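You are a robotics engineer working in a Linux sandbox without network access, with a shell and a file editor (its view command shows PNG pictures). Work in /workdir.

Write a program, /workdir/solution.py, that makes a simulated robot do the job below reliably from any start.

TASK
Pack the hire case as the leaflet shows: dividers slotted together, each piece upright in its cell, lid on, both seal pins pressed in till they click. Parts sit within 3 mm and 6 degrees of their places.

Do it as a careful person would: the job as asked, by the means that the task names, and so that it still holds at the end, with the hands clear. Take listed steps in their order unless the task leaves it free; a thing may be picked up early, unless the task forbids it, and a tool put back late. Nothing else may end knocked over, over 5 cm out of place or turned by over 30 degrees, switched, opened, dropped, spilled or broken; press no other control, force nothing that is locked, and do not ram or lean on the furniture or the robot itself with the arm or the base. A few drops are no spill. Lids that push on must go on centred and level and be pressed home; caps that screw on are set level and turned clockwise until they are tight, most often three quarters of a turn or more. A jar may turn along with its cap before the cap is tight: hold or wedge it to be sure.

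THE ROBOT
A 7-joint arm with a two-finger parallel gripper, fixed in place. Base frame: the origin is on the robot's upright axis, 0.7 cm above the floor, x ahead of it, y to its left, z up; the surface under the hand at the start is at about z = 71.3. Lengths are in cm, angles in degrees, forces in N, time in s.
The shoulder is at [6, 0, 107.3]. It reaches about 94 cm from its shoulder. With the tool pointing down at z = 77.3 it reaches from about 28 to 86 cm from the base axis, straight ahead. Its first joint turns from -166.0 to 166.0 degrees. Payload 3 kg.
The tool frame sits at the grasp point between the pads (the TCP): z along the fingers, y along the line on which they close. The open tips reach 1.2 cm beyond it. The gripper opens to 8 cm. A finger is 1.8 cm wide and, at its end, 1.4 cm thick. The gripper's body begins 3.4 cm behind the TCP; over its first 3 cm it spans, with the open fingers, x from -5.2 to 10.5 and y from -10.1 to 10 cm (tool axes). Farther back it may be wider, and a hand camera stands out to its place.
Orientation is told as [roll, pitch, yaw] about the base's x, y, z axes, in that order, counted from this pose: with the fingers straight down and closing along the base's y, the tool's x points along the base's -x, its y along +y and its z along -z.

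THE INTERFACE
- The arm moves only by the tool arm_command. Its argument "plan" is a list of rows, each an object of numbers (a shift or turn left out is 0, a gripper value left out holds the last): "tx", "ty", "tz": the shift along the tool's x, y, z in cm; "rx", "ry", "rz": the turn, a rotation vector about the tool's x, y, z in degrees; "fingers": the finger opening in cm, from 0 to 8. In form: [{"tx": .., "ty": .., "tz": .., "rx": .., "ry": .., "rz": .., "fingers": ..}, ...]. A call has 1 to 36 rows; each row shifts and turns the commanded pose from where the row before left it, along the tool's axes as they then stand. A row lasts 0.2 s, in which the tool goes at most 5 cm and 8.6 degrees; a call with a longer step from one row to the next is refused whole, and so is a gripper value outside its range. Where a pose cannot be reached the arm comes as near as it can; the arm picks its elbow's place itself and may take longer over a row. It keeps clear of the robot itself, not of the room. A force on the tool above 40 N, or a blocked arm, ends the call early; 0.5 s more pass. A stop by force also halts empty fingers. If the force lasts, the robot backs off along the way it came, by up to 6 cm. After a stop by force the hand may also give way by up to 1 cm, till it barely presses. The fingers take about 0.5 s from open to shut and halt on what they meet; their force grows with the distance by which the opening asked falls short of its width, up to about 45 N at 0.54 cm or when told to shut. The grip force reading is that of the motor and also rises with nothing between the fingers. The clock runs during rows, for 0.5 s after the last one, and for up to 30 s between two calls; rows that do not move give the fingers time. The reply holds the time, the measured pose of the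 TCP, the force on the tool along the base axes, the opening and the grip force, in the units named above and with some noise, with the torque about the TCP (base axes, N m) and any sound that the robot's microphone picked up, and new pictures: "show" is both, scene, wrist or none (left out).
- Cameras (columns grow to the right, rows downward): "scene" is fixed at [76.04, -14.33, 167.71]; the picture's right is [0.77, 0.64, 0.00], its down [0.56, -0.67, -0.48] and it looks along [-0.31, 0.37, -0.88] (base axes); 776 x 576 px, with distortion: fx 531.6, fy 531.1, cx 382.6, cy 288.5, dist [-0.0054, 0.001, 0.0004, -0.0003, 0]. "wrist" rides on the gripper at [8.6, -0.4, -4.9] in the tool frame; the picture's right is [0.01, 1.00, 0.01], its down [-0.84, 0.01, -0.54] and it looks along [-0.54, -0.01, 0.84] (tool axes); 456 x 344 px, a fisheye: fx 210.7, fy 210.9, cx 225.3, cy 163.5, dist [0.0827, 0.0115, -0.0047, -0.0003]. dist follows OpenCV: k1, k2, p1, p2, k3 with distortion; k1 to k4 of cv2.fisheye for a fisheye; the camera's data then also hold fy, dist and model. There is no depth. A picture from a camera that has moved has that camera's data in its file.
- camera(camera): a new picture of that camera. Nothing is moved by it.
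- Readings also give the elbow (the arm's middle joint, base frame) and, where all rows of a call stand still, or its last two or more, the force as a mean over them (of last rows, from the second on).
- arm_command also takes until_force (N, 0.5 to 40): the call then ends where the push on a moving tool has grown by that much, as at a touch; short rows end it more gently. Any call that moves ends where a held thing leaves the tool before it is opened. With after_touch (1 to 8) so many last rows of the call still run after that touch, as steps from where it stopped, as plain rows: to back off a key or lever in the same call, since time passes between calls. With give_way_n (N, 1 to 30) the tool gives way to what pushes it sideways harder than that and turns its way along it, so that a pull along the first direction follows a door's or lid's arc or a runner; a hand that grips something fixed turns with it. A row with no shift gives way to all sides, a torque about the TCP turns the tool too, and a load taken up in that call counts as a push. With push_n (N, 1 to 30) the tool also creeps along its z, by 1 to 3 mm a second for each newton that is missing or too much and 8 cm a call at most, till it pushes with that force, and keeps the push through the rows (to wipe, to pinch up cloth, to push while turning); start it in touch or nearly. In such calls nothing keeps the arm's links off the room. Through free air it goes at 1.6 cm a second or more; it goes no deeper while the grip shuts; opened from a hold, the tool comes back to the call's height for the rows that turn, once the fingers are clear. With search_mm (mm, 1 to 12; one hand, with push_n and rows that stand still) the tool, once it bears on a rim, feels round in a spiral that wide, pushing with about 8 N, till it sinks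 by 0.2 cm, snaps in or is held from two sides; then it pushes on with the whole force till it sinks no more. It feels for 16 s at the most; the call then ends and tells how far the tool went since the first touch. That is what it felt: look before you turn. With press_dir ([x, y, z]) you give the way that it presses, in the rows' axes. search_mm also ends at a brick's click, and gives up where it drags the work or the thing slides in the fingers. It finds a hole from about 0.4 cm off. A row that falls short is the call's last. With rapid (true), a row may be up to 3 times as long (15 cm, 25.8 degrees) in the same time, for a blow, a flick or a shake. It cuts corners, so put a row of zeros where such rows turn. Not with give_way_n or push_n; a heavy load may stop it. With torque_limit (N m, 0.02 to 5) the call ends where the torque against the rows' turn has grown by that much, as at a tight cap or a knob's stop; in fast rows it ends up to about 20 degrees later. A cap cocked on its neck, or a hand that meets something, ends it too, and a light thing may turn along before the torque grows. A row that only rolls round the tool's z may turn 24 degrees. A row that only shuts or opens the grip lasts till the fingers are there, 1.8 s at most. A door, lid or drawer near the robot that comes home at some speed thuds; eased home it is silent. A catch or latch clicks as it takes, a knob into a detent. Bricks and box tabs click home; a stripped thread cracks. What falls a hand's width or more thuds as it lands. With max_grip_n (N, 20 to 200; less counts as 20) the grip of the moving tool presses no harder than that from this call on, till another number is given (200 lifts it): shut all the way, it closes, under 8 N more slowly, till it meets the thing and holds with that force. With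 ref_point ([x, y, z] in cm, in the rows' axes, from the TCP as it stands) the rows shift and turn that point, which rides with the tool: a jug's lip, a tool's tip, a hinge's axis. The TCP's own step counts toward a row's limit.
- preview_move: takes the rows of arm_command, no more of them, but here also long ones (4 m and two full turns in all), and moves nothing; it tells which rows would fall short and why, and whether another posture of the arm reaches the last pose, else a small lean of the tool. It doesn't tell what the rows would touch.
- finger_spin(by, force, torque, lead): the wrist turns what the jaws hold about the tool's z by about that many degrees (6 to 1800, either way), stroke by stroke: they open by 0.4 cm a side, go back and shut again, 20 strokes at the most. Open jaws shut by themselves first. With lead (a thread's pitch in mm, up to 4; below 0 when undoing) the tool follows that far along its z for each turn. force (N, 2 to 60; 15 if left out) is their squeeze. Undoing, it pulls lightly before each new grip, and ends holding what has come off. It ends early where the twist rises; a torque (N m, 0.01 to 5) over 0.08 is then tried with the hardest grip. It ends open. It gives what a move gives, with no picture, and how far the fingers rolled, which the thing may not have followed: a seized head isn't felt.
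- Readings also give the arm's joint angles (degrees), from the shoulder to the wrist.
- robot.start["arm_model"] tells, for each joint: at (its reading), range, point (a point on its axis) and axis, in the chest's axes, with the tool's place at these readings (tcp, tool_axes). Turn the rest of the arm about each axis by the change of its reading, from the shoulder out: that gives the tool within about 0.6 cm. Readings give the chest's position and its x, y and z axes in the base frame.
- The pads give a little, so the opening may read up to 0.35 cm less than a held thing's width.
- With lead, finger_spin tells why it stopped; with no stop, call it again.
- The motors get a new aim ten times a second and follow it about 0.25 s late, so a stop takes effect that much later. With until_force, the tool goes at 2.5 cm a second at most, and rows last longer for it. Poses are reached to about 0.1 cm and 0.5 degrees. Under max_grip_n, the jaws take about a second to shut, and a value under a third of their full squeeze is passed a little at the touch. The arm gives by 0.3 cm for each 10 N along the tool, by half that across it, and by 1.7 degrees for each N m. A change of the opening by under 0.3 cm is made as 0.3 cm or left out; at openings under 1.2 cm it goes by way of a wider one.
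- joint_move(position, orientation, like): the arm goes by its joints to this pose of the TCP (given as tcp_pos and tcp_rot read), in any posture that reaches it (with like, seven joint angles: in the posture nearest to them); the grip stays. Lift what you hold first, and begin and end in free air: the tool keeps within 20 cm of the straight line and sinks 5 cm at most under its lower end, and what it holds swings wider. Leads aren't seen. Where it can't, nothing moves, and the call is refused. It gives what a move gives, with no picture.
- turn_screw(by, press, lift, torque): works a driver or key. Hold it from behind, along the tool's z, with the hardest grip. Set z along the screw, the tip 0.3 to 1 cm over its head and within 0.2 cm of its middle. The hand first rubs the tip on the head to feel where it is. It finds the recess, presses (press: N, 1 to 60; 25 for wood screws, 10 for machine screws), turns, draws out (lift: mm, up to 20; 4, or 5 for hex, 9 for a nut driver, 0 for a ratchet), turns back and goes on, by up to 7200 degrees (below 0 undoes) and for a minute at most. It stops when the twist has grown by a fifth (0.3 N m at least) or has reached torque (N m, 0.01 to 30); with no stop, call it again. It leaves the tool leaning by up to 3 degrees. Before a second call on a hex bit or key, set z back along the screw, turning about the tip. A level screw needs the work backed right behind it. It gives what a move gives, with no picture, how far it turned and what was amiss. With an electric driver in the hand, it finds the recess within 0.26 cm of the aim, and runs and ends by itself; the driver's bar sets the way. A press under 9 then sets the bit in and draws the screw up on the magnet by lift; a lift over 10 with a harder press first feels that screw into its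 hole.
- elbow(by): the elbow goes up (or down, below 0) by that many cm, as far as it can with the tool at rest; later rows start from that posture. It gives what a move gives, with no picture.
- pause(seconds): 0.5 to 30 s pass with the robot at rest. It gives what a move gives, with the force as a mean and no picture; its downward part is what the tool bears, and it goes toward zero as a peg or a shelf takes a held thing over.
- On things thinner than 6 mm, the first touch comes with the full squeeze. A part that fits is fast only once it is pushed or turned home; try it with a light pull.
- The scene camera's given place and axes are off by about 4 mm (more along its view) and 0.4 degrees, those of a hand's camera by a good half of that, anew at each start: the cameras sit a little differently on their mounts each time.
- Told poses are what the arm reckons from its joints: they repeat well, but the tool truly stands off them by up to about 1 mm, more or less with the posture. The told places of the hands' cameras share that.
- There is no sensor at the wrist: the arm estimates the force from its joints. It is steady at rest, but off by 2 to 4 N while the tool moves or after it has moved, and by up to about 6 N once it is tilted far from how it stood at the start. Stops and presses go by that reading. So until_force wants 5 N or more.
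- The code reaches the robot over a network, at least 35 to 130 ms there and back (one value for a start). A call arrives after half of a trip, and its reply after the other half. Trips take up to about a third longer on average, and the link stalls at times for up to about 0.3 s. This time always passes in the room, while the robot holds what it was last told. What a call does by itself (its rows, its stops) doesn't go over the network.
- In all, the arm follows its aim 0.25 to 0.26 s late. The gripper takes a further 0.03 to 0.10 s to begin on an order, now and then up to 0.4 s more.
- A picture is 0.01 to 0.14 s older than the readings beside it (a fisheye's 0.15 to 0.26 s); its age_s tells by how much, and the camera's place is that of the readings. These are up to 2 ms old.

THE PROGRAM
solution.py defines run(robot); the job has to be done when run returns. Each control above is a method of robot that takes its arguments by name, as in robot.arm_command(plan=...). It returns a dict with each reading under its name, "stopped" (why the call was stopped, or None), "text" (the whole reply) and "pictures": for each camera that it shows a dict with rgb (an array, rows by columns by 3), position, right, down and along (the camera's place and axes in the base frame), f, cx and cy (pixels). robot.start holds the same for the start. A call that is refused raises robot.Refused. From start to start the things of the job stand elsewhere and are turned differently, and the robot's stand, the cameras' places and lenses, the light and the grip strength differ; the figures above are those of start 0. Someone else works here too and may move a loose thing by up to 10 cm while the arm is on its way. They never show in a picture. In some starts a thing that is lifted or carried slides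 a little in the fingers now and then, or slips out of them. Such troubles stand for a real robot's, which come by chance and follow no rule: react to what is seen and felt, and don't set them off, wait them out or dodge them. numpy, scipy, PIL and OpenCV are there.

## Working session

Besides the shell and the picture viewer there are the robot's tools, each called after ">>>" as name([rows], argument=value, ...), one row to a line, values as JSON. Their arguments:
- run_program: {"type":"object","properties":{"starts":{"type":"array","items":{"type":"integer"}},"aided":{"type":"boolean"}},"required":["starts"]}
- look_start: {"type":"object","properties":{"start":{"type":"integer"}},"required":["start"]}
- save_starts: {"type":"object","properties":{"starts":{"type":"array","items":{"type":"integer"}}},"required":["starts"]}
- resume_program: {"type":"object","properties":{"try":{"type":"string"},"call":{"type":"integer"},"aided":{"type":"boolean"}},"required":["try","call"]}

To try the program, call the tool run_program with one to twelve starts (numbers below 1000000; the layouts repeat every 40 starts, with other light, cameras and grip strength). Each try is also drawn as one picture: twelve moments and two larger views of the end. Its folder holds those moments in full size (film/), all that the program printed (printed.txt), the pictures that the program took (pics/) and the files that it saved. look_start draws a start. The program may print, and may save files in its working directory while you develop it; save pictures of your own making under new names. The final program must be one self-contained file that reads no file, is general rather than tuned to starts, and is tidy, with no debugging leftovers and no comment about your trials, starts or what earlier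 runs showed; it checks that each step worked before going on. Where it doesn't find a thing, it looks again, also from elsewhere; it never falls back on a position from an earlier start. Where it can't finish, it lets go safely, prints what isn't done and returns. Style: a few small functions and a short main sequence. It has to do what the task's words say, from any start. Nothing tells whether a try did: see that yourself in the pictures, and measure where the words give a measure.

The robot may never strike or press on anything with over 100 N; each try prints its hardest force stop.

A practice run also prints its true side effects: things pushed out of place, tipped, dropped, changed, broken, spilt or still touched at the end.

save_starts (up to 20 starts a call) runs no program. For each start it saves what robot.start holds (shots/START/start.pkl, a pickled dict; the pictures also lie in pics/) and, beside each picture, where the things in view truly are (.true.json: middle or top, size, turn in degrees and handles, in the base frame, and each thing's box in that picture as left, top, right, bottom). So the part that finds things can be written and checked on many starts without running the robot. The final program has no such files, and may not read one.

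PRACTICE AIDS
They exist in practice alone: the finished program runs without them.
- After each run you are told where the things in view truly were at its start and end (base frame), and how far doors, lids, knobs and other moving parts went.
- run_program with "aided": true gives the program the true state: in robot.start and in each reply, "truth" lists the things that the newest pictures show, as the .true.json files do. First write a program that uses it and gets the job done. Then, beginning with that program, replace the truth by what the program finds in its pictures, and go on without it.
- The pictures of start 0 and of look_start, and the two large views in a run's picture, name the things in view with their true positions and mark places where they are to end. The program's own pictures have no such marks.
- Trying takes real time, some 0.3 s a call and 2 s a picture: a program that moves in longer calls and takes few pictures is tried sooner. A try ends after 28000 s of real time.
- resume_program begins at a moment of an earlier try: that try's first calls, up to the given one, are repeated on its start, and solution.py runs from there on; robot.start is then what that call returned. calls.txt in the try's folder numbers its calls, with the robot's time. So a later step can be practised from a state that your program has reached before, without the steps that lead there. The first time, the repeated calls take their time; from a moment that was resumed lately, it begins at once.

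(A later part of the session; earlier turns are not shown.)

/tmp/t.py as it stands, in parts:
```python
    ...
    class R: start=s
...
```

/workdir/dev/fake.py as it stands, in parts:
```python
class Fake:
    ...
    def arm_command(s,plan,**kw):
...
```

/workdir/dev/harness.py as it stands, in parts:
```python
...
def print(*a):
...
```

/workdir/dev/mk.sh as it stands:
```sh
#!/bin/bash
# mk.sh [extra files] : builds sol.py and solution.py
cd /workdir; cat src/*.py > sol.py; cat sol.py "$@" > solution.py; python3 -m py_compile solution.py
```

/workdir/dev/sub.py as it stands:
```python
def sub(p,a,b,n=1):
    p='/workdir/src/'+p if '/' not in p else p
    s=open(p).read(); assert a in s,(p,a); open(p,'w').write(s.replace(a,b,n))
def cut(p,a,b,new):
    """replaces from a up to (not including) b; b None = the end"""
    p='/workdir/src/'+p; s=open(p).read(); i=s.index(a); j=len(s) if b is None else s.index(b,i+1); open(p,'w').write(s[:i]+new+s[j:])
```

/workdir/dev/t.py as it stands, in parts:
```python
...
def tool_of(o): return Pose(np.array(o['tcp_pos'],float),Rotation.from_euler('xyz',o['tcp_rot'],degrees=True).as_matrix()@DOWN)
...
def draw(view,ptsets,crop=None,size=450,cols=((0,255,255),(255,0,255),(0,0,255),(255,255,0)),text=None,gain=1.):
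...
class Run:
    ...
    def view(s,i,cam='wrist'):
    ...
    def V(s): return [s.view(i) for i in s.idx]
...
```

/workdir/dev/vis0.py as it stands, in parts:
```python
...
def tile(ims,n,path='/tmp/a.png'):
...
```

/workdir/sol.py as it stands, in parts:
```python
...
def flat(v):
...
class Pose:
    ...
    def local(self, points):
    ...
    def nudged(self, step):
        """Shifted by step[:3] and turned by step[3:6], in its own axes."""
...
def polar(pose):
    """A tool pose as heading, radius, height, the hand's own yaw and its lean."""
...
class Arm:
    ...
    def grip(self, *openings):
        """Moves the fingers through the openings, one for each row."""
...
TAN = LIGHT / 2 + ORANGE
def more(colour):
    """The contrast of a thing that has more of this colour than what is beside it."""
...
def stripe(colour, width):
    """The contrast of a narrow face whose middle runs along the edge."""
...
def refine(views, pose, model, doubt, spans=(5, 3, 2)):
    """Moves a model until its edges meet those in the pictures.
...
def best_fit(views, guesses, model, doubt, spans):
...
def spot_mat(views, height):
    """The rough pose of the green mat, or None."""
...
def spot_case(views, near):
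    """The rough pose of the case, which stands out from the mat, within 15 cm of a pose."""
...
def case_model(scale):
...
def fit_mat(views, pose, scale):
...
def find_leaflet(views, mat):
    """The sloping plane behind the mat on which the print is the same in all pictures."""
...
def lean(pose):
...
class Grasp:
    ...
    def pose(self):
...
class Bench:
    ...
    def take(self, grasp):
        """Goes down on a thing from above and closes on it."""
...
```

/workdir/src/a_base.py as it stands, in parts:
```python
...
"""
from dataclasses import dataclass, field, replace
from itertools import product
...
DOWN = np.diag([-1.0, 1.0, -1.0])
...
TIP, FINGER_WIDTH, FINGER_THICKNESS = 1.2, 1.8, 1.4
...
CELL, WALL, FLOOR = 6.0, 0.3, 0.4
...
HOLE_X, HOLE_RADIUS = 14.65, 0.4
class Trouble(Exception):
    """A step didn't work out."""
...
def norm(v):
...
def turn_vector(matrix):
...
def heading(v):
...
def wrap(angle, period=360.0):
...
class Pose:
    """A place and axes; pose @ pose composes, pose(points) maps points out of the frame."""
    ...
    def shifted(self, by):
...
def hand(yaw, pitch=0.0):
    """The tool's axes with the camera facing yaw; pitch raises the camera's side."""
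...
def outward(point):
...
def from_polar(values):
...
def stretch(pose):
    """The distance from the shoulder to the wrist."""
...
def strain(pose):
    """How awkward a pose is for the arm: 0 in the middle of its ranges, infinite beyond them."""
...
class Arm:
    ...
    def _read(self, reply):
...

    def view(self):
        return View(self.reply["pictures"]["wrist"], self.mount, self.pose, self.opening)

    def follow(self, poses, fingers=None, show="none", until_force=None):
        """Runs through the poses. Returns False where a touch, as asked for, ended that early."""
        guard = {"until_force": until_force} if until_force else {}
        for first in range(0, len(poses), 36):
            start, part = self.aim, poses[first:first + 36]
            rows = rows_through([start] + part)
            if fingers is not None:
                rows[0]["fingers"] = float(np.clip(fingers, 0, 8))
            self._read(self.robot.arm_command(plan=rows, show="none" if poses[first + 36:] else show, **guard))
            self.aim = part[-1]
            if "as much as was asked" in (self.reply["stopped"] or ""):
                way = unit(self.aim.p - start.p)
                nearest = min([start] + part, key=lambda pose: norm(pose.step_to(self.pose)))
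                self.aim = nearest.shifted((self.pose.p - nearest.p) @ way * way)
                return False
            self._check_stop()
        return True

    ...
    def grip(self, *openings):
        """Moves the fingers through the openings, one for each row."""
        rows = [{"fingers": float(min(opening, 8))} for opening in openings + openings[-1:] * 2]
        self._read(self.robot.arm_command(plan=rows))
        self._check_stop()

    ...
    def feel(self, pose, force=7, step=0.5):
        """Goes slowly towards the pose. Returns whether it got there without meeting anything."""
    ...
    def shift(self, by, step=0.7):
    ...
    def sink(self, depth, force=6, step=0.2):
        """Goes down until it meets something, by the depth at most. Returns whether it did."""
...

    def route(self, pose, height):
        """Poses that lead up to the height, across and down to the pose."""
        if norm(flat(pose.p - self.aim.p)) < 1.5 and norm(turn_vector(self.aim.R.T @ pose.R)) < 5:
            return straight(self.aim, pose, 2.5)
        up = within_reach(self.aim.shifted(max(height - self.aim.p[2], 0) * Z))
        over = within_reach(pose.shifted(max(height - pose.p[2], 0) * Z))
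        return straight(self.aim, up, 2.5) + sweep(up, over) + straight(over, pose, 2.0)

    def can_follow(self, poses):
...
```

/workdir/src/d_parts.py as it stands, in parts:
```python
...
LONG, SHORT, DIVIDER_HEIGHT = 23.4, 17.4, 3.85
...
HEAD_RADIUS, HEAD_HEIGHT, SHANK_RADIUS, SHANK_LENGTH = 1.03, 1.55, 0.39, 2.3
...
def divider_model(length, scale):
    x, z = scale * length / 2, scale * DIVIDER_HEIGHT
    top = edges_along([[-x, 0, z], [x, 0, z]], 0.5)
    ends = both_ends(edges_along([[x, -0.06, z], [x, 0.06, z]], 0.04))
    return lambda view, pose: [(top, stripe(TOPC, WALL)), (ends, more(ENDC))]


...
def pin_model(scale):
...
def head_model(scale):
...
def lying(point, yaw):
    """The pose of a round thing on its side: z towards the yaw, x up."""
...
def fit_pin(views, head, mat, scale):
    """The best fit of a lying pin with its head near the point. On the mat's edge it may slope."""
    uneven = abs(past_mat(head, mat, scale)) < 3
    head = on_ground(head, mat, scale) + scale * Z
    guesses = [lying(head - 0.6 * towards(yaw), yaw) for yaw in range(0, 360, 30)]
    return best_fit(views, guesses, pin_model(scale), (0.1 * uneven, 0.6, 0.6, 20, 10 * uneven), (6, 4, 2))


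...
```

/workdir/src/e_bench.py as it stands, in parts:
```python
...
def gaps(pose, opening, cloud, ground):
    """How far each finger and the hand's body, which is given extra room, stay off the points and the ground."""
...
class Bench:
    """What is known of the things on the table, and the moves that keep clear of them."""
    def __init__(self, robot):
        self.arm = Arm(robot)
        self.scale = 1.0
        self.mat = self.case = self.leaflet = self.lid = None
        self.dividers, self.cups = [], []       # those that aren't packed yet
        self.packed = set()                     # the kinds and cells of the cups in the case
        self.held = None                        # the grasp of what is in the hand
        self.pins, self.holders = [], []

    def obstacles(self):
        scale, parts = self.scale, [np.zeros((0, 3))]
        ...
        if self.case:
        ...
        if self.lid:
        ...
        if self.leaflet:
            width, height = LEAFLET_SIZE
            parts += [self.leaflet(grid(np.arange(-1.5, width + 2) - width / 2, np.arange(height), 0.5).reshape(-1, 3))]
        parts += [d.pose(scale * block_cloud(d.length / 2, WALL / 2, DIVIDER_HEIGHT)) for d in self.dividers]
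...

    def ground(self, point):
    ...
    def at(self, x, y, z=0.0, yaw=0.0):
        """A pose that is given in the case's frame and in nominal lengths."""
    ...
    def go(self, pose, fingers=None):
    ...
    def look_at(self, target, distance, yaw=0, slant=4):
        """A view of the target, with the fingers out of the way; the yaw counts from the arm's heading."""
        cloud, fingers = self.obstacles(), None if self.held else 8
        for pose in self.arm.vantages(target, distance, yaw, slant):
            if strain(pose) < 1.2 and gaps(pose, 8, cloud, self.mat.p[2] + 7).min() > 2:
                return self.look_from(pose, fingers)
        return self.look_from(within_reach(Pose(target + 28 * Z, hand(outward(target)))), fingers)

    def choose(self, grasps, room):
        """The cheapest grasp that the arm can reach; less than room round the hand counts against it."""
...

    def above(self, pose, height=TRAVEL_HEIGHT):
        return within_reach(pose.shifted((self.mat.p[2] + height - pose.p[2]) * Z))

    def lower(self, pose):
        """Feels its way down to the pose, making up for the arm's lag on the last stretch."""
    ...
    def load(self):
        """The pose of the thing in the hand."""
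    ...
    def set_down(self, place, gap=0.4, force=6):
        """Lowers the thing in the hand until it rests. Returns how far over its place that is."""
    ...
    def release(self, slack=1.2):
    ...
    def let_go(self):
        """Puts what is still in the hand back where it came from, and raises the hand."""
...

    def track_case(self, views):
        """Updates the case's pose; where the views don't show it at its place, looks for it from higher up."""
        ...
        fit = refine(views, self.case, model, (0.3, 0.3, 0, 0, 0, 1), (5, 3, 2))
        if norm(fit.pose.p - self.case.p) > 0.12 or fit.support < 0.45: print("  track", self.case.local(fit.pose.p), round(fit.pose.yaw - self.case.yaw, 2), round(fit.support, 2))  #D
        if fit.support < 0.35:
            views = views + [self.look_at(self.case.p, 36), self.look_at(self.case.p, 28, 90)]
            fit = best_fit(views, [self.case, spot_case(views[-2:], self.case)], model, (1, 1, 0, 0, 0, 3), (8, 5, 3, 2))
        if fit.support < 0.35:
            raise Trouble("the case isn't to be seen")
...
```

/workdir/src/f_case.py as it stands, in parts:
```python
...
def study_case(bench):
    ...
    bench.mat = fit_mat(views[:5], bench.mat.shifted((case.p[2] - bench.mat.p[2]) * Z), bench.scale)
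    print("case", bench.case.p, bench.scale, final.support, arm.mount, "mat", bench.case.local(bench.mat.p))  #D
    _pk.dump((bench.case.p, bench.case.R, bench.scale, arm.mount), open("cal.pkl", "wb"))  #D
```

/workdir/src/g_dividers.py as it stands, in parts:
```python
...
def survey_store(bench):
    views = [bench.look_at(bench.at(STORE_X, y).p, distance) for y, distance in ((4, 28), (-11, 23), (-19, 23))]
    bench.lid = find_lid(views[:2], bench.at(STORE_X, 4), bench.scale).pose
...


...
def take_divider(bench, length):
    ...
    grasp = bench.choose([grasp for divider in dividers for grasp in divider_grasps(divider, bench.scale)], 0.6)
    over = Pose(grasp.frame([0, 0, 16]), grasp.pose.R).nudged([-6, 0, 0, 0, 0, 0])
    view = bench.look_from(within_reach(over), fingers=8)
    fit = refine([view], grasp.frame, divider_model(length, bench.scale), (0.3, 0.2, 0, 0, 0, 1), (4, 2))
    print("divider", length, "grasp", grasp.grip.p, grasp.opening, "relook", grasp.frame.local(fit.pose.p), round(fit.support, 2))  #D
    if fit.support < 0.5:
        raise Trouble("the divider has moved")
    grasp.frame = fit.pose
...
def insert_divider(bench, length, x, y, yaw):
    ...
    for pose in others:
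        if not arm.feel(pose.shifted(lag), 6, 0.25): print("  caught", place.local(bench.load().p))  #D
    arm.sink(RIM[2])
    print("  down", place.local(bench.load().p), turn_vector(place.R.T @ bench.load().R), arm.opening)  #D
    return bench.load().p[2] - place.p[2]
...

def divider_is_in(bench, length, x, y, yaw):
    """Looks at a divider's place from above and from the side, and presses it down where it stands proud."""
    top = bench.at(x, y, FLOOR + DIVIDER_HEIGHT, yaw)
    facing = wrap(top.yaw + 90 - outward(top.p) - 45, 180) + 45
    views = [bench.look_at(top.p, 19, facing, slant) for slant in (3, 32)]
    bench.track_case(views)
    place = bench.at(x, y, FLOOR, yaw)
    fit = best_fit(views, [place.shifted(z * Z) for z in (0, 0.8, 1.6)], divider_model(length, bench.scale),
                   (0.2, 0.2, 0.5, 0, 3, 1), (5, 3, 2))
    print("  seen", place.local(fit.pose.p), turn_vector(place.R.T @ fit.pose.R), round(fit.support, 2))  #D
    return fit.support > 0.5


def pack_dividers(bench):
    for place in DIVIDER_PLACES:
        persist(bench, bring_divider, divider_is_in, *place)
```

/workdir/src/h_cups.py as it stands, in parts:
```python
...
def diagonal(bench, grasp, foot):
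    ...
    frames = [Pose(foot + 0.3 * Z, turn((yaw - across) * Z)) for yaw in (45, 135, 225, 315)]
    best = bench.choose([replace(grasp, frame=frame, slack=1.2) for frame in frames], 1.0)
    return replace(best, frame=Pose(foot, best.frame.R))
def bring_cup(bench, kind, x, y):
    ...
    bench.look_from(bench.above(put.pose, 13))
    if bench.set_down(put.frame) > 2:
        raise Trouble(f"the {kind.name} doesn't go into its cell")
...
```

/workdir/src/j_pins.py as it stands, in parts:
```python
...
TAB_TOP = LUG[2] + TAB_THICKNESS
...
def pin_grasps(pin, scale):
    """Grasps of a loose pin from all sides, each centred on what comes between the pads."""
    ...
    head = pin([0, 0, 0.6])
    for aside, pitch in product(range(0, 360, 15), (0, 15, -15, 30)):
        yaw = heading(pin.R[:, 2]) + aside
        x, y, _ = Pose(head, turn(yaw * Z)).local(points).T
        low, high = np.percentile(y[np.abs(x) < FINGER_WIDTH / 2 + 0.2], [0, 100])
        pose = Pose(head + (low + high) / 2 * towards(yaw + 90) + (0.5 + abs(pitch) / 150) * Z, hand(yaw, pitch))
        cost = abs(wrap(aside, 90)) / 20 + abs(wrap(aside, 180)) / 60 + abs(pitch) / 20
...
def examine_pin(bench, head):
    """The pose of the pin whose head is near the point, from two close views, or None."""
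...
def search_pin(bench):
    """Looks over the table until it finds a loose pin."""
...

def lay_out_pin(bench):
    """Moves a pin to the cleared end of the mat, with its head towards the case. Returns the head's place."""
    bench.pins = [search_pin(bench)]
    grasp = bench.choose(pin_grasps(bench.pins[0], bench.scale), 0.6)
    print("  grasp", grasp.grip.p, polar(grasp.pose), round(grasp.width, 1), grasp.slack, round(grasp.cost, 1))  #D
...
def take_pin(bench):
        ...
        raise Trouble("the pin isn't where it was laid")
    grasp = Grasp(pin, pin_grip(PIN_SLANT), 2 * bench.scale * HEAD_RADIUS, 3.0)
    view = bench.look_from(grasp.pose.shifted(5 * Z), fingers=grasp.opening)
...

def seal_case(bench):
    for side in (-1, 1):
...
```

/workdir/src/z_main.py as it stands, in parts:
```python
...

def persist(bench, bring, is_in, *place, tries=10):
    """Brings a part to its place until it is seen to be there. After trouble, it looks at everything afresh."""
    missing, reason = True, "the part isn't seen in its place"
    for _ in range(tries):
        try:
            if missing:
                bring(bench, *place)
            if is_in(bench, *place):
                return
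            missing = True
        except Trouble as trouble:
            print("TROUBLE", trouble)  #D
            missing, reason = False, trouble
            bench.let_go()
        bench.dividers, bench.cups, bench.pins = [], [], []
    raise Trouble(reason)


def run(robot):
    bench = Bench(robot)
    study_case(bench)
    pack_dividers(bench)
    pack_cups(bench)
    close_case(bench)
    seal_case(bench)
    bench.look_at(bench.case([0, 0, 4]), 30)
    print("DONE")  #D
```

View /tmp/a.png

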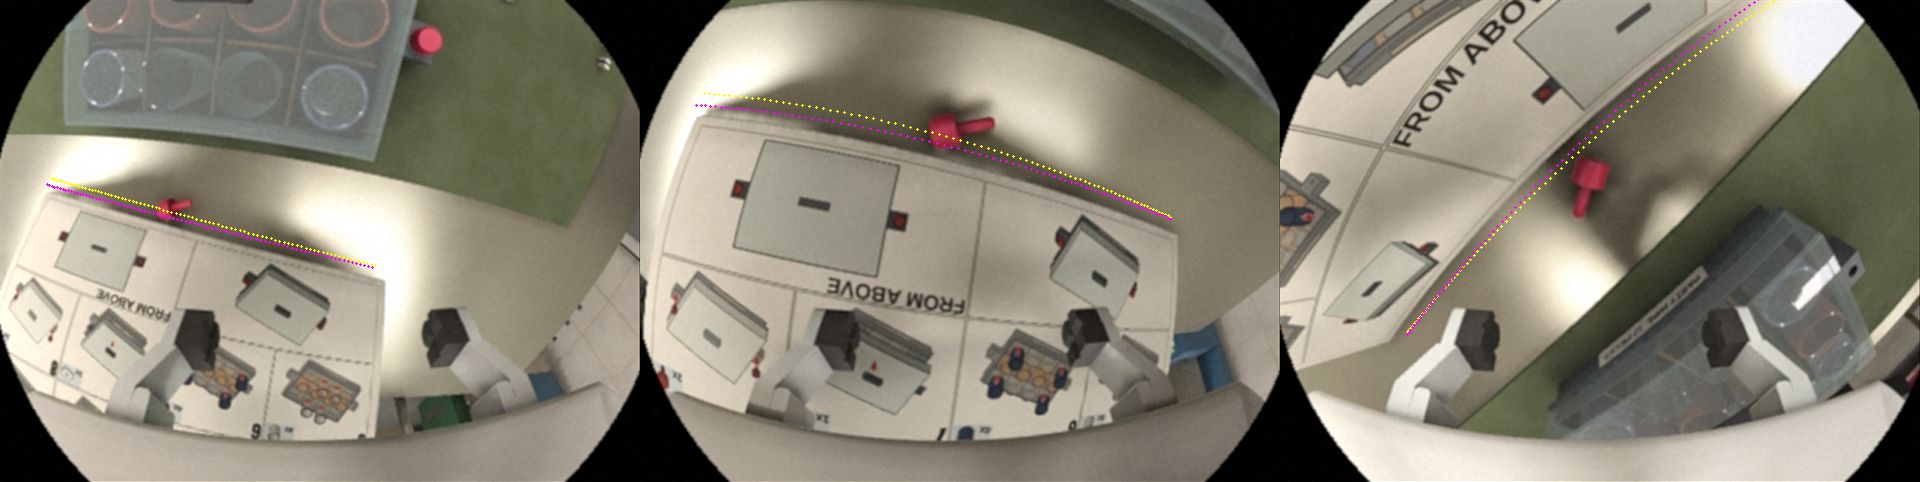

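```bash
cd /workdir && cat > /tmp/q.py <<'E'
exec(open('dev/t.py').read())
for n in ('014_start0','014_start4'):
    r=Run(n); last=None
    for i,(nm,kw,o,st) in enumerate(r.L):
        if 'elbow' in o:
            j=np.array(o['joint angles'])
            if abs(j[2])>35 and (last is None or abs(j[2]-last)>12): print(i,st.split('/')[-4:-1],j.round(),o['elbow'],polar(tool_of(o)).round()); last=j[2]
print(r.L[0][2]['arm_model'])
E
python3 /tmp/q.py | cut -c1-900
```

```text
58 ['divider_is_in', 'look_at', 'look_from'] [ 80.   6. -39. 148.   9.  24. -11.] [12.7, 8.49, 138.1] [40. 46. 88.  5.  0. -4.]
353 ['take_pin', 'lay_out_pin', 'go'] [  96.   15.  -59.  157.   86.   19. -109.] [11.69, 13.01, 136.71] [ 27.  37.  82.  38.   9. -12.]
355 ['take', 'lower', 'feel'] [  86.   37.  -46.  149.  112.   32. -126.] [13.4, 23.32, 128.89] [ 27.  37.  73.  38.   9. -11.]
367 ['bring_pin', 'take_pin', 'look_from'] [ 75.  56. -61. 131. -61.   3. -39.] [20.31, 25.71, 121.6] [  8.  54.  79. 127. -40. -30.]
386 ['search_pin', 'look_at', 'look_from'] [ 62.   9. -45. 134.   7.  64.  -5.] [16.2, 6.6, 137.61] [17. 42. 91. -1.  0. 24.]
403 ['bring_pin', 'take_pin', 'look_from'] [ 74.  55. -59. 131. -57.   5. -43.] [20.51, 25.31, 122.0] [  8.  55.  79. 126. -40. -29.]
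415 ['pin_is_in', 'look_at', 'look_from'] [ 94.  22. -38. 133.  30.  34.  57.] [10.0, 18.19, 134.11] [ 54.  51.  85. -80.   3.   1.]
426 ['take_pin', 'lay_out_pin', 'go'] [ 122.  -15. -112.  162.    4.   15. -104.] [18.4, -5.4, 136.99] [19. 36. 82. 90. 15.  0.]
427 ['take', 'lower', 'feel'] [ 150.  -26. -144.  158.   -7.    4.  -98.] [25.61, -5.8, 132.79] [19. 36. 75. 90. 15.  0.]
437 ['examine_pin', 'look_at', 'look_from'] [ 142.  -43. -132.  109.  -32.   58.   39.] [30.1, -10.9, 126.49] [  8.  57.  83. -20.   5.  13.]
438 ['examine_pin', 'look_at', 'look_from'] [ 134.  -42. -119.  125.  -69.   55.  -48.] [28.11, -12.31, 128.01] [ 11.  54.  83.  97. -14.  -2.]
445 ['persist', 'bring_pin', 'look_from'] [ 125.  -81. -102.  113.  -44.   71.  -90.] [30.69, -21.0, 110.71] [ 24.  53.  86. 111.  38.  14.]
454 ['pin_is_in', 'lower', 'feel'] [ 138.  -57. -115.  124.  -72.   53.  -66.] [32.2, -13.5, 121.39] [ 24.  53.  80. 110.   0.   0.]
8 ['study_case', 'look_at', 'look_from'] [  15.   29.   38.  112.  -29.   40. -151.] [24.8, 10.4, 131.9] [ 51.  64.  92. 170.  -1.  -8.]
341 ['set_down', 'lower', 'feel'] [103.  56. -38.  92. -10.  50. 113.] [4.08, 30.2, 119.5] [ 64.  66.  80. -92. -40.   2.]
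{'at': [24.64, -6.31, 0.22, 133.18, 0.02, 53.1, 24.85], 'range': [[-164.0, 164.0], [-99.0, 99.0], [-164.0, 164.0], [6.0, 174.0], [-164.0, 164.0], [-33.0, 179.0], [-209.0, 119.0]], 'point': [[6.0, 0.0, 0.0], [6.0, 0.0, 0.0], [2.85, -1.45, 31.41], [10.29, 2.0, 32.31], [42.65, 16.99, 15.87], [42.65, 16.99, 15.87], [50.64, 20.69, 5.17]], 'axis': [[0.0, 0.0, 1.0], [-0.417, 0.9089, 0.0], [-0.0998, -0.0458, 0.994], [-0.4205, 0.9073, -0.0004], [0.7258, 0.3361, -0.6001], [-0.4203, 0.9074, -0.0001], [0.0003, 0.0, -1.0]], 'slides': [False, False, False, False, False, False, False], 'tcp': [50.64, 20.69, -4.83], 'tool_axes': [[-1.0, -0.0001, -0.0003], [-0.0001, 1.0, 0.0], [0.0003, 0.0, -1.0]]}
```

```bash
cd /workdir && cat > /tmp/q.py <<'E'
exec(open('dev/t.py').read())
ims=[]
for n in ('014_start0','014_start4'):
    r=Run(n); m=case_model(r.scale); case=r.case
    for i in r.idx:
        st=r.L[i][3]
        if st.endswith('bring_cup/look_from/follow') or 'cup_is_in' in st or 'divider_is_in' in st:
            f=refine([r.view(i)],case,m,(0.3, 0.3, 0, 0, 0, 1), (5, 3, 2))
            if 'bring_cup' in st:
                w=max(refine([r.view(i)],case.nudged([*d,0,0,0,3]),m,(0.3, 0.3, 0, 0, 0, 1), (5, 3, 2)).support for d in ((2,0),(0,2),(-3,0),(0,-3),(4,4)))
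                print(i,case.local(f.pose.p)[:2].round(2),round(f.pose.yaw-case.yaw,2),round(f.support,2),'wrong',round(w,2),end='')
                if n[-1]=='0': ims.append(draw(r.view(i),[f.pose(e[:,0]) for e,_ in m(r.view(i),f.pose)],size=450))
            else:
                if 'cup' in st: print('   next',case.local(f.pose.p)[:2].round(2),round(f.pose.yaw-case.yaw,2),round(f.support,2))
                case=f.pose
tile(ims,4)
E
python3 /tmp/q.py | cut -c1-200
```

```text
132 [-0.04  0.16] 0.71 0.6 wrong 0.29   next [0.01 0.02] 0.08 0.95
146 [-0.03 -0.02] 0.01 0.69 wrong 0.3   next [-0.05 -0.04] -0.04 0.96
160 [0.04 0.  ] 0.0 0.72 wrong 0.3   next [0.07 0.01] 0.01 1.0
174 [-0.   -0.02] 0.04 0.72 wrong 0.23   next [ 0.02 -0.04] -0.01 1.0
188 [0.02 0.07] 0.06 0.82 wrong 0.54   next [-0.02  0.1 ] 0.02 0.98
   next [-0.   -0.03] -0.01 0.98
213 [ 0.01 -0.03] 0.02 0.66 wrong 0.49   next [ 0.02 -0.02] -0.01 0.94
227 [-0.05 -0.  ] 0.01 0.76 wrong 0.26   next [-0.04 -0.01] -0.03 0.81
241 [ 0.01 -0.02] -0.02 0.83 wrong 0.37   next [ 0.01 -0.03] -0.01 0.84
   next [-0.01  0.01] 0.0 0.82
266 [0.01 0.08] 0.14 0.86 wrong 0.33   next [0.02 0.06] 0.06 0.97
280 [ 0.01 -0.07] -0.03 0.64 wrong 0.2   next [ 0.05 -0.03] -0.0 0.85
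294 [-0.12  0.  ] 0.03 0.3 wrong 0.24   next [-0.08  0.01] 0.02 0.66
   next [0.02 0.01] -0.07 0.62
319 [0.09 0.02] -0.24 0.33 wrong 0.22   next [ 0.03 -0.  ] 0.03 0.68
132 [-0.06  0.22] 1.03 0.46 wrong 0.3   next [0.05 0.02] -0.05 0.94
146 [-0.05 -0.  ] 0.07 0.61 wrong 0.28   next [-0.09  0.01] 0.15 0.91
160 [ 0.05 -0.02] -0.04 0.66 wrong 0.25   next [ 0.05 -0.01] -0.12 0.98
174 [-0.03 -0.  ] 0.07 0.61 wrong 0.27   next [0.02 0.  ] 0.1 0.95
188 [-0.07  0.05] -0.01 0.79 wrong 0.47   next [0.03 0.01] -0.1 0.99
202 [-0.02 -0.01] 0.25 0.54 wrong 0.44   next [-0.07  0.02] 0.06 0.91
216 [-0.01 -0.02] -0.06 0.67 wrong 0.23   next [-0.   -0.04] -0.04 0.73
230 [0.01 0.02] -0.02 0.73 wrong 0.24   next [-0.02 -0.01] 0.02 0.77
244 [-0.    0.06] 0.06 0.8 wrong 0.31   next [0.09 0.04] 0.01 0.99
258 [-0.04 -0.08] -0.02 0.59 wrong 0.29   next [ 0.01 -0.01] 0.15 0.71
272 [-0.08  0.04] -0.13 0.27 wrong 0.21   next [-0.08  0.03] 0.05 0.6
286 [ 0.02 -0.08] -0.25 0.71 wrong 0.29   next [ 0.07 -0.1 ] -0.2 0.74
```

View /tmp/a.png

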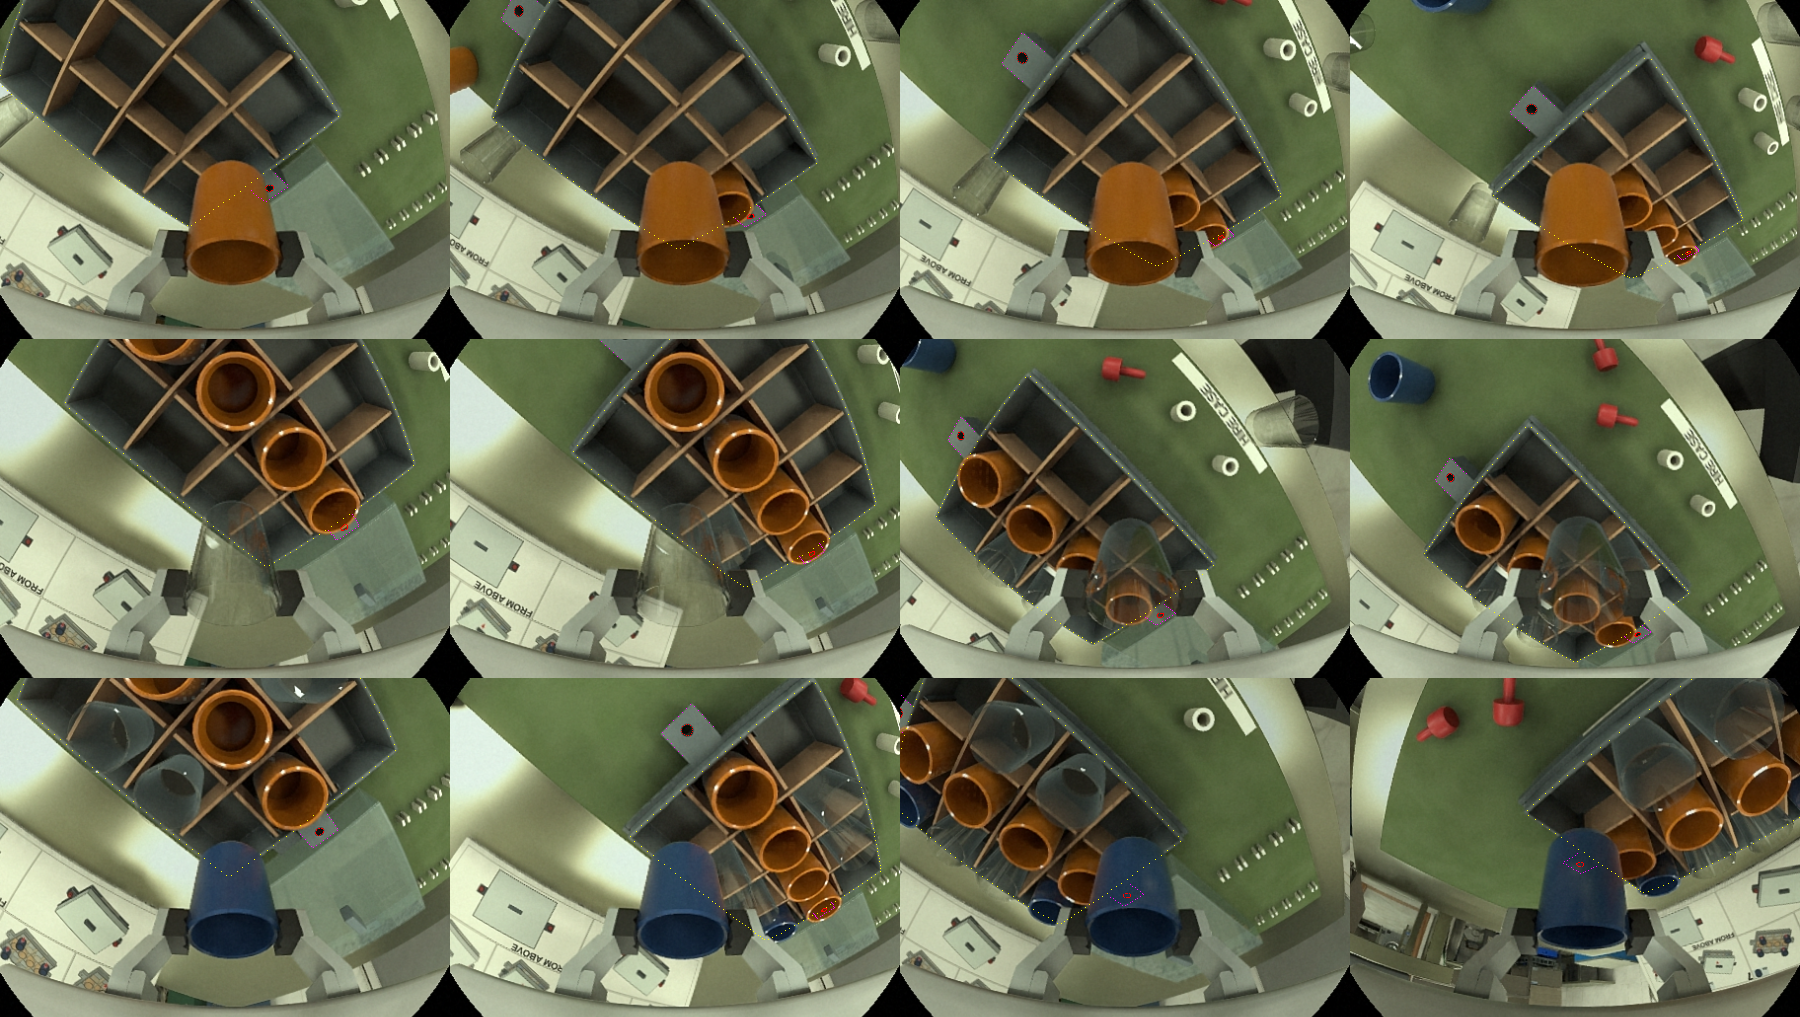

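```bash
cd /workdir && cat > /tmp/e.py <<'E'
exec(open('dev/sub.py').read())
sub('d_parts.py','[(top, stripe(TOPC, WALL)), (ends, more(ENDC))]','[(top, stripe(TAN, WALL)), (ends, more(TAN))]')
# arm: one place for commands, refusals, posture
sub('a_base.py','''    def view(self):''','''    def _command(self, name, **arguments):
        try:
            self._read(getattr(self.robot, name)(**arguments))
        except self.robot.Refused as refusal:
            raise Trouble(str(refusal)) from refusal

    def view(self):''')
sub('a_base.py','''self._read(self.robot.arm_command(plan=rows, show="none" if poses[first + 36:] else show, **guard))''','''self._command("arm_command", plan=rows, show="none" if poses[first + 36:] else show, **guard)''')
sub('a_base.py','''self._read(self.robot.arm_command(plan=rows))''','''self._command("arm_command", plan=rows)''')
sub('a_base.py','''    def route(self, pose, height):''','''    def is_wound_up(self):
        return abs(self.reply["joint angles"][2]) > 80

    def unwind(self):
        """Takes the posture with the elbow over the arm's line again; the hand needs room for it."""
        angles = Rotation.from_matrix(self.aim.R @ DOWN).as_euler("xyz", degrees=True)
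        self._command("joint_move", position=self.aim.p.tolist(), orientation=angles.tolist(),
                      like=[float(outward(self.aim.p)), 0, 0, 110, 0, 70, 0])
        self.aim = self.pose

    def route(self, pose, height):''')
sub('e_bench.py','''        cloud, fingers = self.obstacles(), None if self.held else 8
''','''        cloud, fingers = self.obstacles(), None if self.held else 8
        if self.arm.is_wound_up() and not self.held:
            self.go(from_polar([outward(self.mat.p), 40, self.mat.p[2] + 35, 0, 0, 0]))
            self.arm.unwind()
            print("  unwound", self.arm.reply["joint angles"])  #D
''')
cut('e_bench.py','    def choose(','    def above(','''    def choose(self, grasps, room, least=0.05):
        """The cheapest grasp in reach with the least gap round the hand; less than room counts against it."""
        cloud, rated = self.obstacles(), []
        for cost, grasp in sorted(((g.cost + strain(g.pose), g) for g in grasps), key=lambda pair: pair[0]):
            if cost == np.inf or len(rated) >= 12 and cost > rated[11][0]:
                break
            free = gaps(grasp.pose, grasp.opening, cloud, self.ground(grasp.pose.p)[2])
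            if free[:2].min() > least and free[2] > 0.05:
                cost += 3 * np.sum(np.maximum(1 - free / room, 0) ** 2)
                rated = sorted(rated + [(cost, grasp)], key=lambda pair: pair[0])
        for _, grasp in rated[:12]:
            if self.arm.can_follow(self.route(grasp.pose)):
                return grasp
        raise Trouble("the hand has no room")

''')
sub('e_bench.py','''    def track_case(''','''    def press(self, spot, proud, force):
        """Presses a thing that stands proud down to the spot with shut fingers. Returns what is left, and any sound."""
        arm = self.arm
        home = min((spot @ Pose(TIP * Z, hand(yaw)) for yaw in (0, 180)), key=strain)
        self.go(home.shifted((proud + 4) * Z), fingers=0)
        self.lower(home.shifted((proud + 0.6) * Z))
        arm.sink(proud + 2, force, 0.15)
        left, sound = arm.pose.p[2] - home.p[2], str(arm.reply.get("heard"))
        print("  pressed", home.local(arm.pose.p), sound)  #D
        arm.shift(4 * Z)
        return left, sound

    def track_case(''')
sub('e_bench.py','''or fit.support < 0.45: print''','''or fit.support < 0.6: print''')
sub('e_bench.py','''        if fit.support < 0.35:
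            views = views + [self.look_at(self.case.p, 36), self.look_at(self.case.p, 28, 90)]
            fit = best_fit(views, [self.case, spot_case(views[-2:], self.case)], model, (1, 1, 0, 0, 0, 3), (8, 5, 3, 2))
        if fit.support < 0.35:''','''        if fit.support < 0.55:
            views = [self.look_at(self.case.p, 36), self.look_at(self.case.p, 28, 90)]
            fit = best_fit(views, [self.case, spot_case(views, self.case)], model, (1, 1, 0, 0, 0, 3), (8, 5, 3, 2))
            print("  track again", self.case.local(fit.pose.p), round(fit.pose.yaw - self.case.yaw, 2), round(fit.support, 2))  #D
        if fit.support < 0.4:''')
# case
sub('f_case.py','''    print("case", bench.case.p, bench.scale''','''    bench.leaflet = find_leaflet([scene, views[0], *behind], bench.mat)
    print("case", bench.case.p, bench.scale''')
sub('f_case.py','''"mat", bench.case.local(bench.mat.p))''','''"mat", bench.case.local(bench.mat.p), "leaflet", bench.case.local(bench.leaflet.p))''')
sub('e_bench.py','np.arange(height), 0.5)','np.arange(height), 0.3)')
# dividers
sub('g_dividers.py','((4, 28), (-11, 23), (-19, 23))','((4, 28), (-11, 23), (-19, 23), (-26, 23))')
cut('g_dividers.py','    over = Pose(grasp.frame','    print("divider"','''    targets = [grasp.frame([0, 0, DIVIDER_HEIGHT]) - aside * bench.case.R[:, 1] for aside in (7, 2)]
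    views = [bench.look_at(target, 19, polar(grasp.pose)[3], 0) for target in targets]
    fit = refine(views, grasp.frame, divider_model(length, bench.scale), (0.15, 0.2, 0, 0, 0, 1), (3, 2))
''')
sub('g_dividers.py','''    if fit.support < 0.5:
        raise Trouble("the divider has moved")''','''    if fit.support < 0.6 or norm(fit.pose.p - grasp.frame.p) > 0.3:
        raise Trouble("the divider has moved")''')
sub('g_dividers.py','''        if not arm.feel(pose.shifted(lag), 6, 0.25): print("  caught", place.local(bench.load().p))  #D
''','''        arm.feel(pose.shifted(lag), 6, 0.25)
        if arm.reply["stopped"]: print("  caught", place.local(bench.load().p))  #D
''')
cut('g_dividers.py','def divider_is_in','def pack_dividers','''def divider_is_in(bench, length, x, y, yaw):
    """Looks at a divider's place from above and from the side, and presses it down where it stands proud."""
    model = divider_model(length, bench.scale)
    for _ in range(4):
        top = bench.at(x, y, FLOOR + DIVIDER_HEIGHT, yaw)
        facing = wrap(top.yaw + 90 - outward(top.p) - 45, 180) + 45
        views = [bench.look_at(top.p, 19, facing, slant) for slant in (3, 32)]
        bench.track_case(views)
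        place = bench.at(x, y, FLOOR, yaw)
        guesses = [place.nudged([0, 0, z, 0, tilt * z, 0]) for z in (0, 0.5, 1, 1.6) for tilt in (0, 5, -5)][2:]
        fit = best_fit(views, guesses, model, (0.2, 0.2, 0.5, 0, 3, 1), (5, 3, 2))
        print("  seen", place.local(fit.pose.p), turn_vector(place.R.T @ fit.pose.R), round(fit.support, 2))  #D
        if fit.support < 0.6:
            return False
        proud, along = max((place.local(fit.pose(along * X))[2], along) for along in (CELL, -CELL))
        if proud < 0.2:
            return True
        bench.press(top.nudged([along * (lean(fit.pose) > 1.5), 0, 0, 0, 0, 0]), proud, 15)
    raise Trouble("the divider doesn't go home")


''')
# cups
sub('h_cups.py','for frame in frames], 1.0)','for frame in frames], 1.0, -0.4)')
# pins
sub('j_pins.py','''bench.scale), 0.6)''','''bench.scale), 0.6, -0.5)''')
cut('j_pins.py','''    if bench.set_down(put.frame''','def seal_case','''    for aside in (0 * X, 0.2 * X, -0.2 * X, 0.2 * Y, -0.2 * Y):
        if bench.set_down(put.frame @ Pose(aside - bench.scale * Z), SHANK_LENGTH + 0.3, 9) < 1.45:
            return bench.release(2)
        bench.arm.shift(3 * Z)
    raise Trouble("the pin doesn't go into its hole")


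def pin_is_in(bench, side):
    """Looks whether a pin stands in the tab, and presses it home."""
    seat = bench.at(side * HOLE_X, 0, TAB_TOP, 90 - 90 * side)
    view = bench.look_at(seat.p, 16, wrap(seat.yaw + 180 - outward(seat.p) - 45) + 45 + 20 * -side, 25)
    fit = best_fit([view], [seat.shifted(z * Z) for z in (0, 0.7, 1.4)], head_model(bench.scale), (0.2, 0.2, 0.4), (5, 3, 2))
    print("  seen", seat.local(fit.pose.p), round(fit.support, 2))  #D
    if fit.support < 0.5:
        return False
    left, sound = bench.press(seat.shifted(bench.scale * HEAD_HEIGHT * Z), max(seat.local(fit.pose.p)[2], 0.8), 30)
    if "snap" not in sound and "click" not in sound and left > 0.15:
        raise Trouble("the pin doesn't click home")
    return left > -0.6


''')
cut('z_main.py','def persist',None,'''def persist(bench, bring, is_in, *place, tries=10):
    """Brings a part to its place until it is seen to be there. After trouble, it looks at everything afresh."""
    trouble = None
    for _ in range(tries):
        try:
            if trouble:
                bench.let_go()
            else:
                bring(bench, *place)
            if is_in(bench, *place):
                return
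            trouble = None
        except Trouble as error:
            print("TROUBLE", error)  #D
            trouble = bench.last_trouble = error
        bench.dividers, bench.cups, bench.pins = [], [], []
    raise Trouble(bench.last_trouble)


def withdraw(bench):
    """Leaves the hand empty and clear of the work."""
    for _ in range(3):
        with suppress(Trouble):
            bench.let_go()
            return bench.go(bench.above(bench.arm.aim, 25))


def run(robot):
    bench = Bench(robot)
    steps = {"measuring the case": study_case, "dividers": pack_dividers, "pieces": pack_cups,
             "lid": close_case, "seal pins": seal_case}
    try:
        for name, step in list(steps.items()):
            step(bench)
            del steps[name]
        print("The case is packed and sealed.")
    except Trouble as trouble:
        print(f"Stopped because {trouble}. Not done: {', '.join(steps)}.")
    if bench.mat:
        bench.let_go(); bench.look_at(bench.case([0, 0, 4]), 30)  #D
        withdraw(bench)
''')
sub('a_base.py','from dataclasses','from contextlib import suppress\nfrom dataclasses')
sub('e_bench.py','''        self.pins, self.holders = [], []
''','''        self.pins, self.holders = [], []
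        self.last_trouble = "a part isn't seen in its place"
''')
E
python3 /tmp/e.py; dev/mk.sh dev/harness.py
cat > /tmp/q.py <<'E'
exec(open('dev/t.py').read())
r=Run('014_start4')
sc=r.view(1,'scene'); V=[r.view(i) for i in r.idx[1:4]]
mat=spot_mat([sc,V[0]],72.)
mat=fit_mat([r.view(i) for i in (2,5,6,7,8)],mat.shifted((r.case.p[2]-mat.p[2])*Z),r.scale)
class R0: start=r.L[0][2]
b=Bench(R0); b.mat=mat; b.case=r.case; b.scale=r.scale; b.leaflet=find_leaflet([sc]+V,mat); b.lid=b.at(0,0,3.2); b.arm.can_follow=lambda p:True
f=fit_pin([r.view(355),r.view(356)],r.case([5.3,19.2,.4]),mat,r.scale); print(r.case.local(f.pose.p),f.support)
b.pins=[f.pose]
for least in (.05,-.5):
  try:
    g=b.choose(pin_grasps(f.pose,b.scale),.6,least); print(polar(g.pose),g.width,g.slack,g.cost,gaps(g.pose,g.opening,b.obstacles(),b.ground(g.pose.p)[2]),wrap(heading(g.pose.R[:,1])-heading(f.pose.R[:,2])),stretch(g.pose))
  except Trouble as t: print(t)
ims=[draw(r.view(i),[f.pose(e[:,0]) for e,_ in pin_model(r.scale)(r.view(i),f.pose)],crop=True) for i in (355,356)]
tile(ims,2)
E
python3 /tmp/q.py
```

```text
[ 4.77  18.817  0.373] 0.544
the hand has no room
the hand has no room
```

View /tmp/a.png

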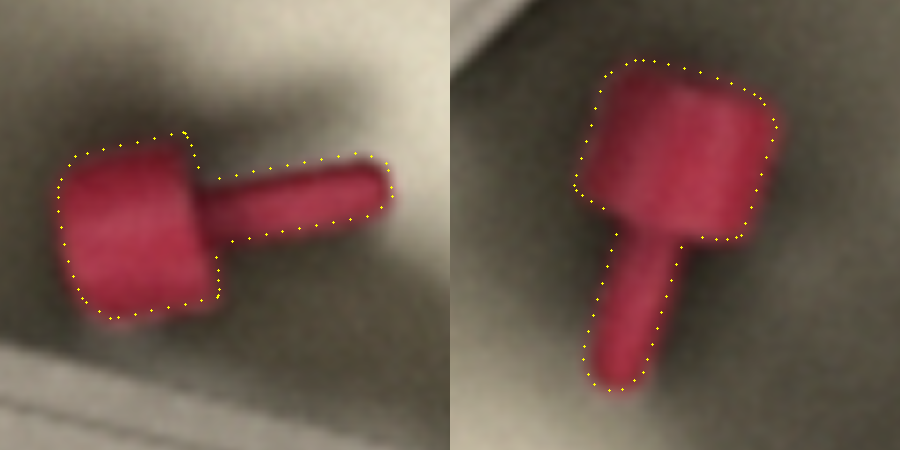

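```bash
cd /workdir && cat >> /tmp/q.py <<'E'
for a,c in ((355,356),(363,364),(371,372),(379,380)):
    g=refine([r.view(a),r.view(c)],f.pose,pin_model(r.scale),(.5,.5,.5,10,10),(5,3,2)); print(r.case.local(g.pose.p),g.support,lean(g.pose),[r.L[i][2]['pictures']['wrist']['age_s'] for i in (a,c)],[stretch(tool_of(r.L[i][2])) for i in (a,c)])
cloud=b.obstacles(); print(r.case.local(b.leaflet.p), polar(f.pose)[:2],heading(r.case.R[:,1]))
for g in pin_grasps(f.pose,b.scale):
    if g.slack<1 and stretch(g.pose)<73:
        print(polar(g.pose)[3:].round(),round(g.width,1),gaps(g.pose,g.opening,cloud,b.ground(g.pose.p)[2]).round(1),round(wrap(heading(g.pose.R[:,1])-heading(f.pose.R[:,2]))),round(stretch(g.pose),1))
E
python3 /tmp/q.py
```

```text
[ 4.77  18.817  0.373] 0.544
the hand has no room
the hand has no room
[ 4.811 18.773  0.677] 0.904 89.68627602406018 [0.205, 0.208] [np.float64(70.95571145765017), np.float64(68.54417694767317)]
[ 4.794 18.783  0.662] 0.9126984126984127 90.17175265404931 [0.202, 0.205] [np.float64(70.8888318873824), np.float64(68.57953952803008)]
[ 4.807 18.778  0.634] 0.8968253968253969 89.83036274077024 [0.208, 0.212] [np.float64(70.93153044821076), np.float64(68.51440654868344)]
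[ 4.775 18.785  0.572] 0.9047619047619048 91.13061309786463 [0.198, 0.201] [np.float64(70.90623781754807), np.float64(68.57233469161396)]
[ 3.262 20.973 -0.6  ] [46.656 82.601] 46.38669945210123
[-50. -12. -10.] 2.3 [ 0.4 -0.3 -1.2] 105 72.4
[-35.  -9. -12.] 2.4 [ 0.4 -0.2 -2.1] 120 71.6
[-21.  -5. -14.] 2.6 [ 0.4  0.1 -2.7] 135 71.2
[ -6.  -2. -15.] 3.6 [ 0.4  0.4 -2.8] 150 70.9
[  9.   2. -15.] 3.9 [ 0.2  0.4 -2.7] 165 70.8
[ 24.   6. -14.] 3.7 [-0.   0.4 -2.6] -180 70.8
[ 39.   9. -12.] 3.9 [-0.5  0.4 -2. ] -165 71.3
[54. 12. -9.] 3.6 [-0.6  0.3 -1.8] -150 72.2
[115. -27. -12.] 2.0 [-0.4  0.4 -2. ] -90 72.4
[130. -12. -10.] 2.3 [-0.3  0.4 -1.2] -75 72.4
[130. -23. -19.] 2.3 [-0.3  0.4 -1.8] -75 70.5
[145.  -9. -12.] 2.4 [-0.2  0.4 -1.3] -60 71.6
[145. -17. -24.] 2.4 [-0.2  0.4 -1.4] -60 69.1
[159.  -5. -14.] 2.6 [ 0.1  0.4 -1.6] -45 71.2
[159. -11. -28.] 2.6 [-0.   0.4 -0.4] -45 68.4
[174.  -2. -15.] 3.6 [ 0.4  0.4 -1.6] -30 70.9
[174.  -3. -30.] 3.6 [ 0.5  0.4 -0.1] -30 68.0
[189.   2. -15.] 3.9 [ 0.4  0.2 -1.6] -15 70.8
[189.   5. -30.] 3.9 [ 0.4  0.  -0.4] -15 67.9
[204.   6. -14.] 3.7 [ 0.4 -0.  -1.1] 0 70.8
[204.  12. -27.] 3.7 [ 0.4 -0.1 -1.1] 0 68.1
[219.   9. -12.] 3.9 [ 0.4 -0.5 -1.1] 15 71.3
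[219.  19. -23.] 3.9 [ 0.4 -0.4 -2. ] 15 68.9
[-126.   12.   -9.] 3.6 [ 0.3 -0.6 -1.8] 30 72.2
[-126.   24.  -18.] 3.6 [ 0.3 -0.5 -2.2] 30 70.4
[-110.   28.  -10.] 2.6 [ 0.2 -0.5 -2.7] 45 72.8
```

```bash
cd /workdir && cat > /tmp/e.py <<'E'
exec(open('dev/sub.py').read())
sub('d_parts.py','(0.1 * uneven, 0.6, 0.6, 20, 10 * uneven)','(0.15, 0.6, 0.6, 20, 10 * uneven)')
sub('j_pins.py','(0, 15, -15, 30)):\n        yaw','(0, 15, -15, 30, 45)):\n        yaw')
sub('j_pins.py','(0.5 + abs(pitch) / 150) * Z','min(0.5 + abs(pitch) / 150, 0.7) * Z')
cut('j_pins.py','def lay_out_pin','    grasp = Grasp(pin, pin_grip','''def move_pin(bench, pin, place):
    """Lays a loose pin down at the place, turned as nearly like it as the arm allows. Returns its new pose."""
    bench.pins = [pin]
    grasp = bench.choose(pin_grasps(pin, bench.scale), 0.6, -0.5)
    print("  grasp", grasp.grip.p, polar(grasp.pose), round(grasp.width, 1), grasp.slack, round(grasp.cost, 1))  #D
    bench.go(bench.above(grasp.pose, 10), fingers=grasp.opening)
    bench.take(grasp)
    bench.pins = []
    bench.arm.shift(3 * Z)
    put = bench.choose([replace(bench.held, frame=place.nudged([0, 0, 0, by, 0, 0]), cost=abs(by) / 30)
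                        for by in range(-180, 180, 15)], 0.1, -1)
    bench.go(bench.above(put.pose, 6))
    bench.set_down(put.frame)
    bench.release()
    return examine_pin(bench, put.frame([0, 0, HEAD_HEIGHT / 2])) or search_pin(bench)


def lay_out_pin(bench):
    """Gets a pin to lie on the cleared end of the mat with its head towards the case. Returns its pose."""
    pin, place = search_pin(bench), lying(bench.mat(bench.scale * np.array([32, -2, 1.0])), bench.mat.yaw + 180)
    for _ in range(4):
        yaw = heading(pin.R[:, 2])
        if norm(pin.p - place.p) < 3 and abs(wrap(yaw - bench.mat.yaw - 180)) < 20:
            return lying(flat(pin.p) + place.p[2] * Z, yaw)
        pin = move_pin(bench, pin, place)
    raise Trouble("the pin doesn't stay where it is laid")


def take_pin(bench):
    pin = lay_out_pin(bench)
''')
E
python3 /tmp/e.py; dev/mk.sh dev/harness.py; python3 /tmp/q.py | head -4; sed -n '/def take_pin/,/def pin_is_in/p' src/j_pins.py
```

```text
[ 4.813 18.775  0.663] 0.912
the hand has no room
the hand has no room
[ 4.812 18.773  0.676] 0.904 89.7003110177588 [0.205, 0.208] [np.float64(70.95571145765017), np.float64(68.54417694767317)]
def take_pin(bench):
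    pin = lay_out_pin(bench)
    grasp = Grasp(pin, pin_grip(PIN_SLANT), 2 * bench.scale * HEAD_RADIUS, 3.0)
    view = bench.look_from(grasp.pose.shifted(5 * Z), fingers=grasp.opening)
    fit = refine([view], pin, pin_model(bench.scale), (0, 0.3, 0.3, 5), (5, 3, 2))
    print("  relook", pin.local(fit.pose.p), turn_vector(pin.R.T @ fit.pose.R), round(fit.support, 2))  #D
    if fit.support < 0.5:
        raise Trouble("the pin has moved")
    bench.take(replace(grasp, frame=fit.pose))
    bench.arm.shift(3 * Z)


def bring_pin(bench, side):
    """Stands a pin in the hole of a tab, with the hand leaning away from the case."""
    take_pin(bench)
    seats = [(bench.at(side * HOLE_X, 0, TAB_TOP + 1, 90 - 90 * side + by), abs(by) / 30) for by in (0, 15, -15, 30, -30)]
    put = bench.choose([replace(bench.held, frame=seat, slack=0, cost=cost) for seat, cost in seats], 0.3)
    view = bench.look_from(put.pose.shifted(8 * Z))
    fit = refine([view], bench.load(), pin_model(bench.scale), (0.2, 0.05, 0.2, 1, 3), (5, 3, 2))
    print("  in hand", bench.load().local(fit.pose([0, 0, -2.3])) + 2.3 * Z, turn_vector(bench.load().R.T @ fit.pose.R), round(fit.support, 2), polar(put.pose))  #D
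    for aside in (0 * X, 0.2 * X, -0.2 * X, 0.2 * Y, -0.2 * Y):
        if bench.set_down(put.frame @ Pose(aside - bench.scale * Z), SHANK_LENGTH + 0.3, 9) < 1.45:
            return bench.release(2)
        bench.arm.shift(3 * Z)
    raise Trouble("the pin doesn't go into its hole")


def pin_is_in(bench, side):
```

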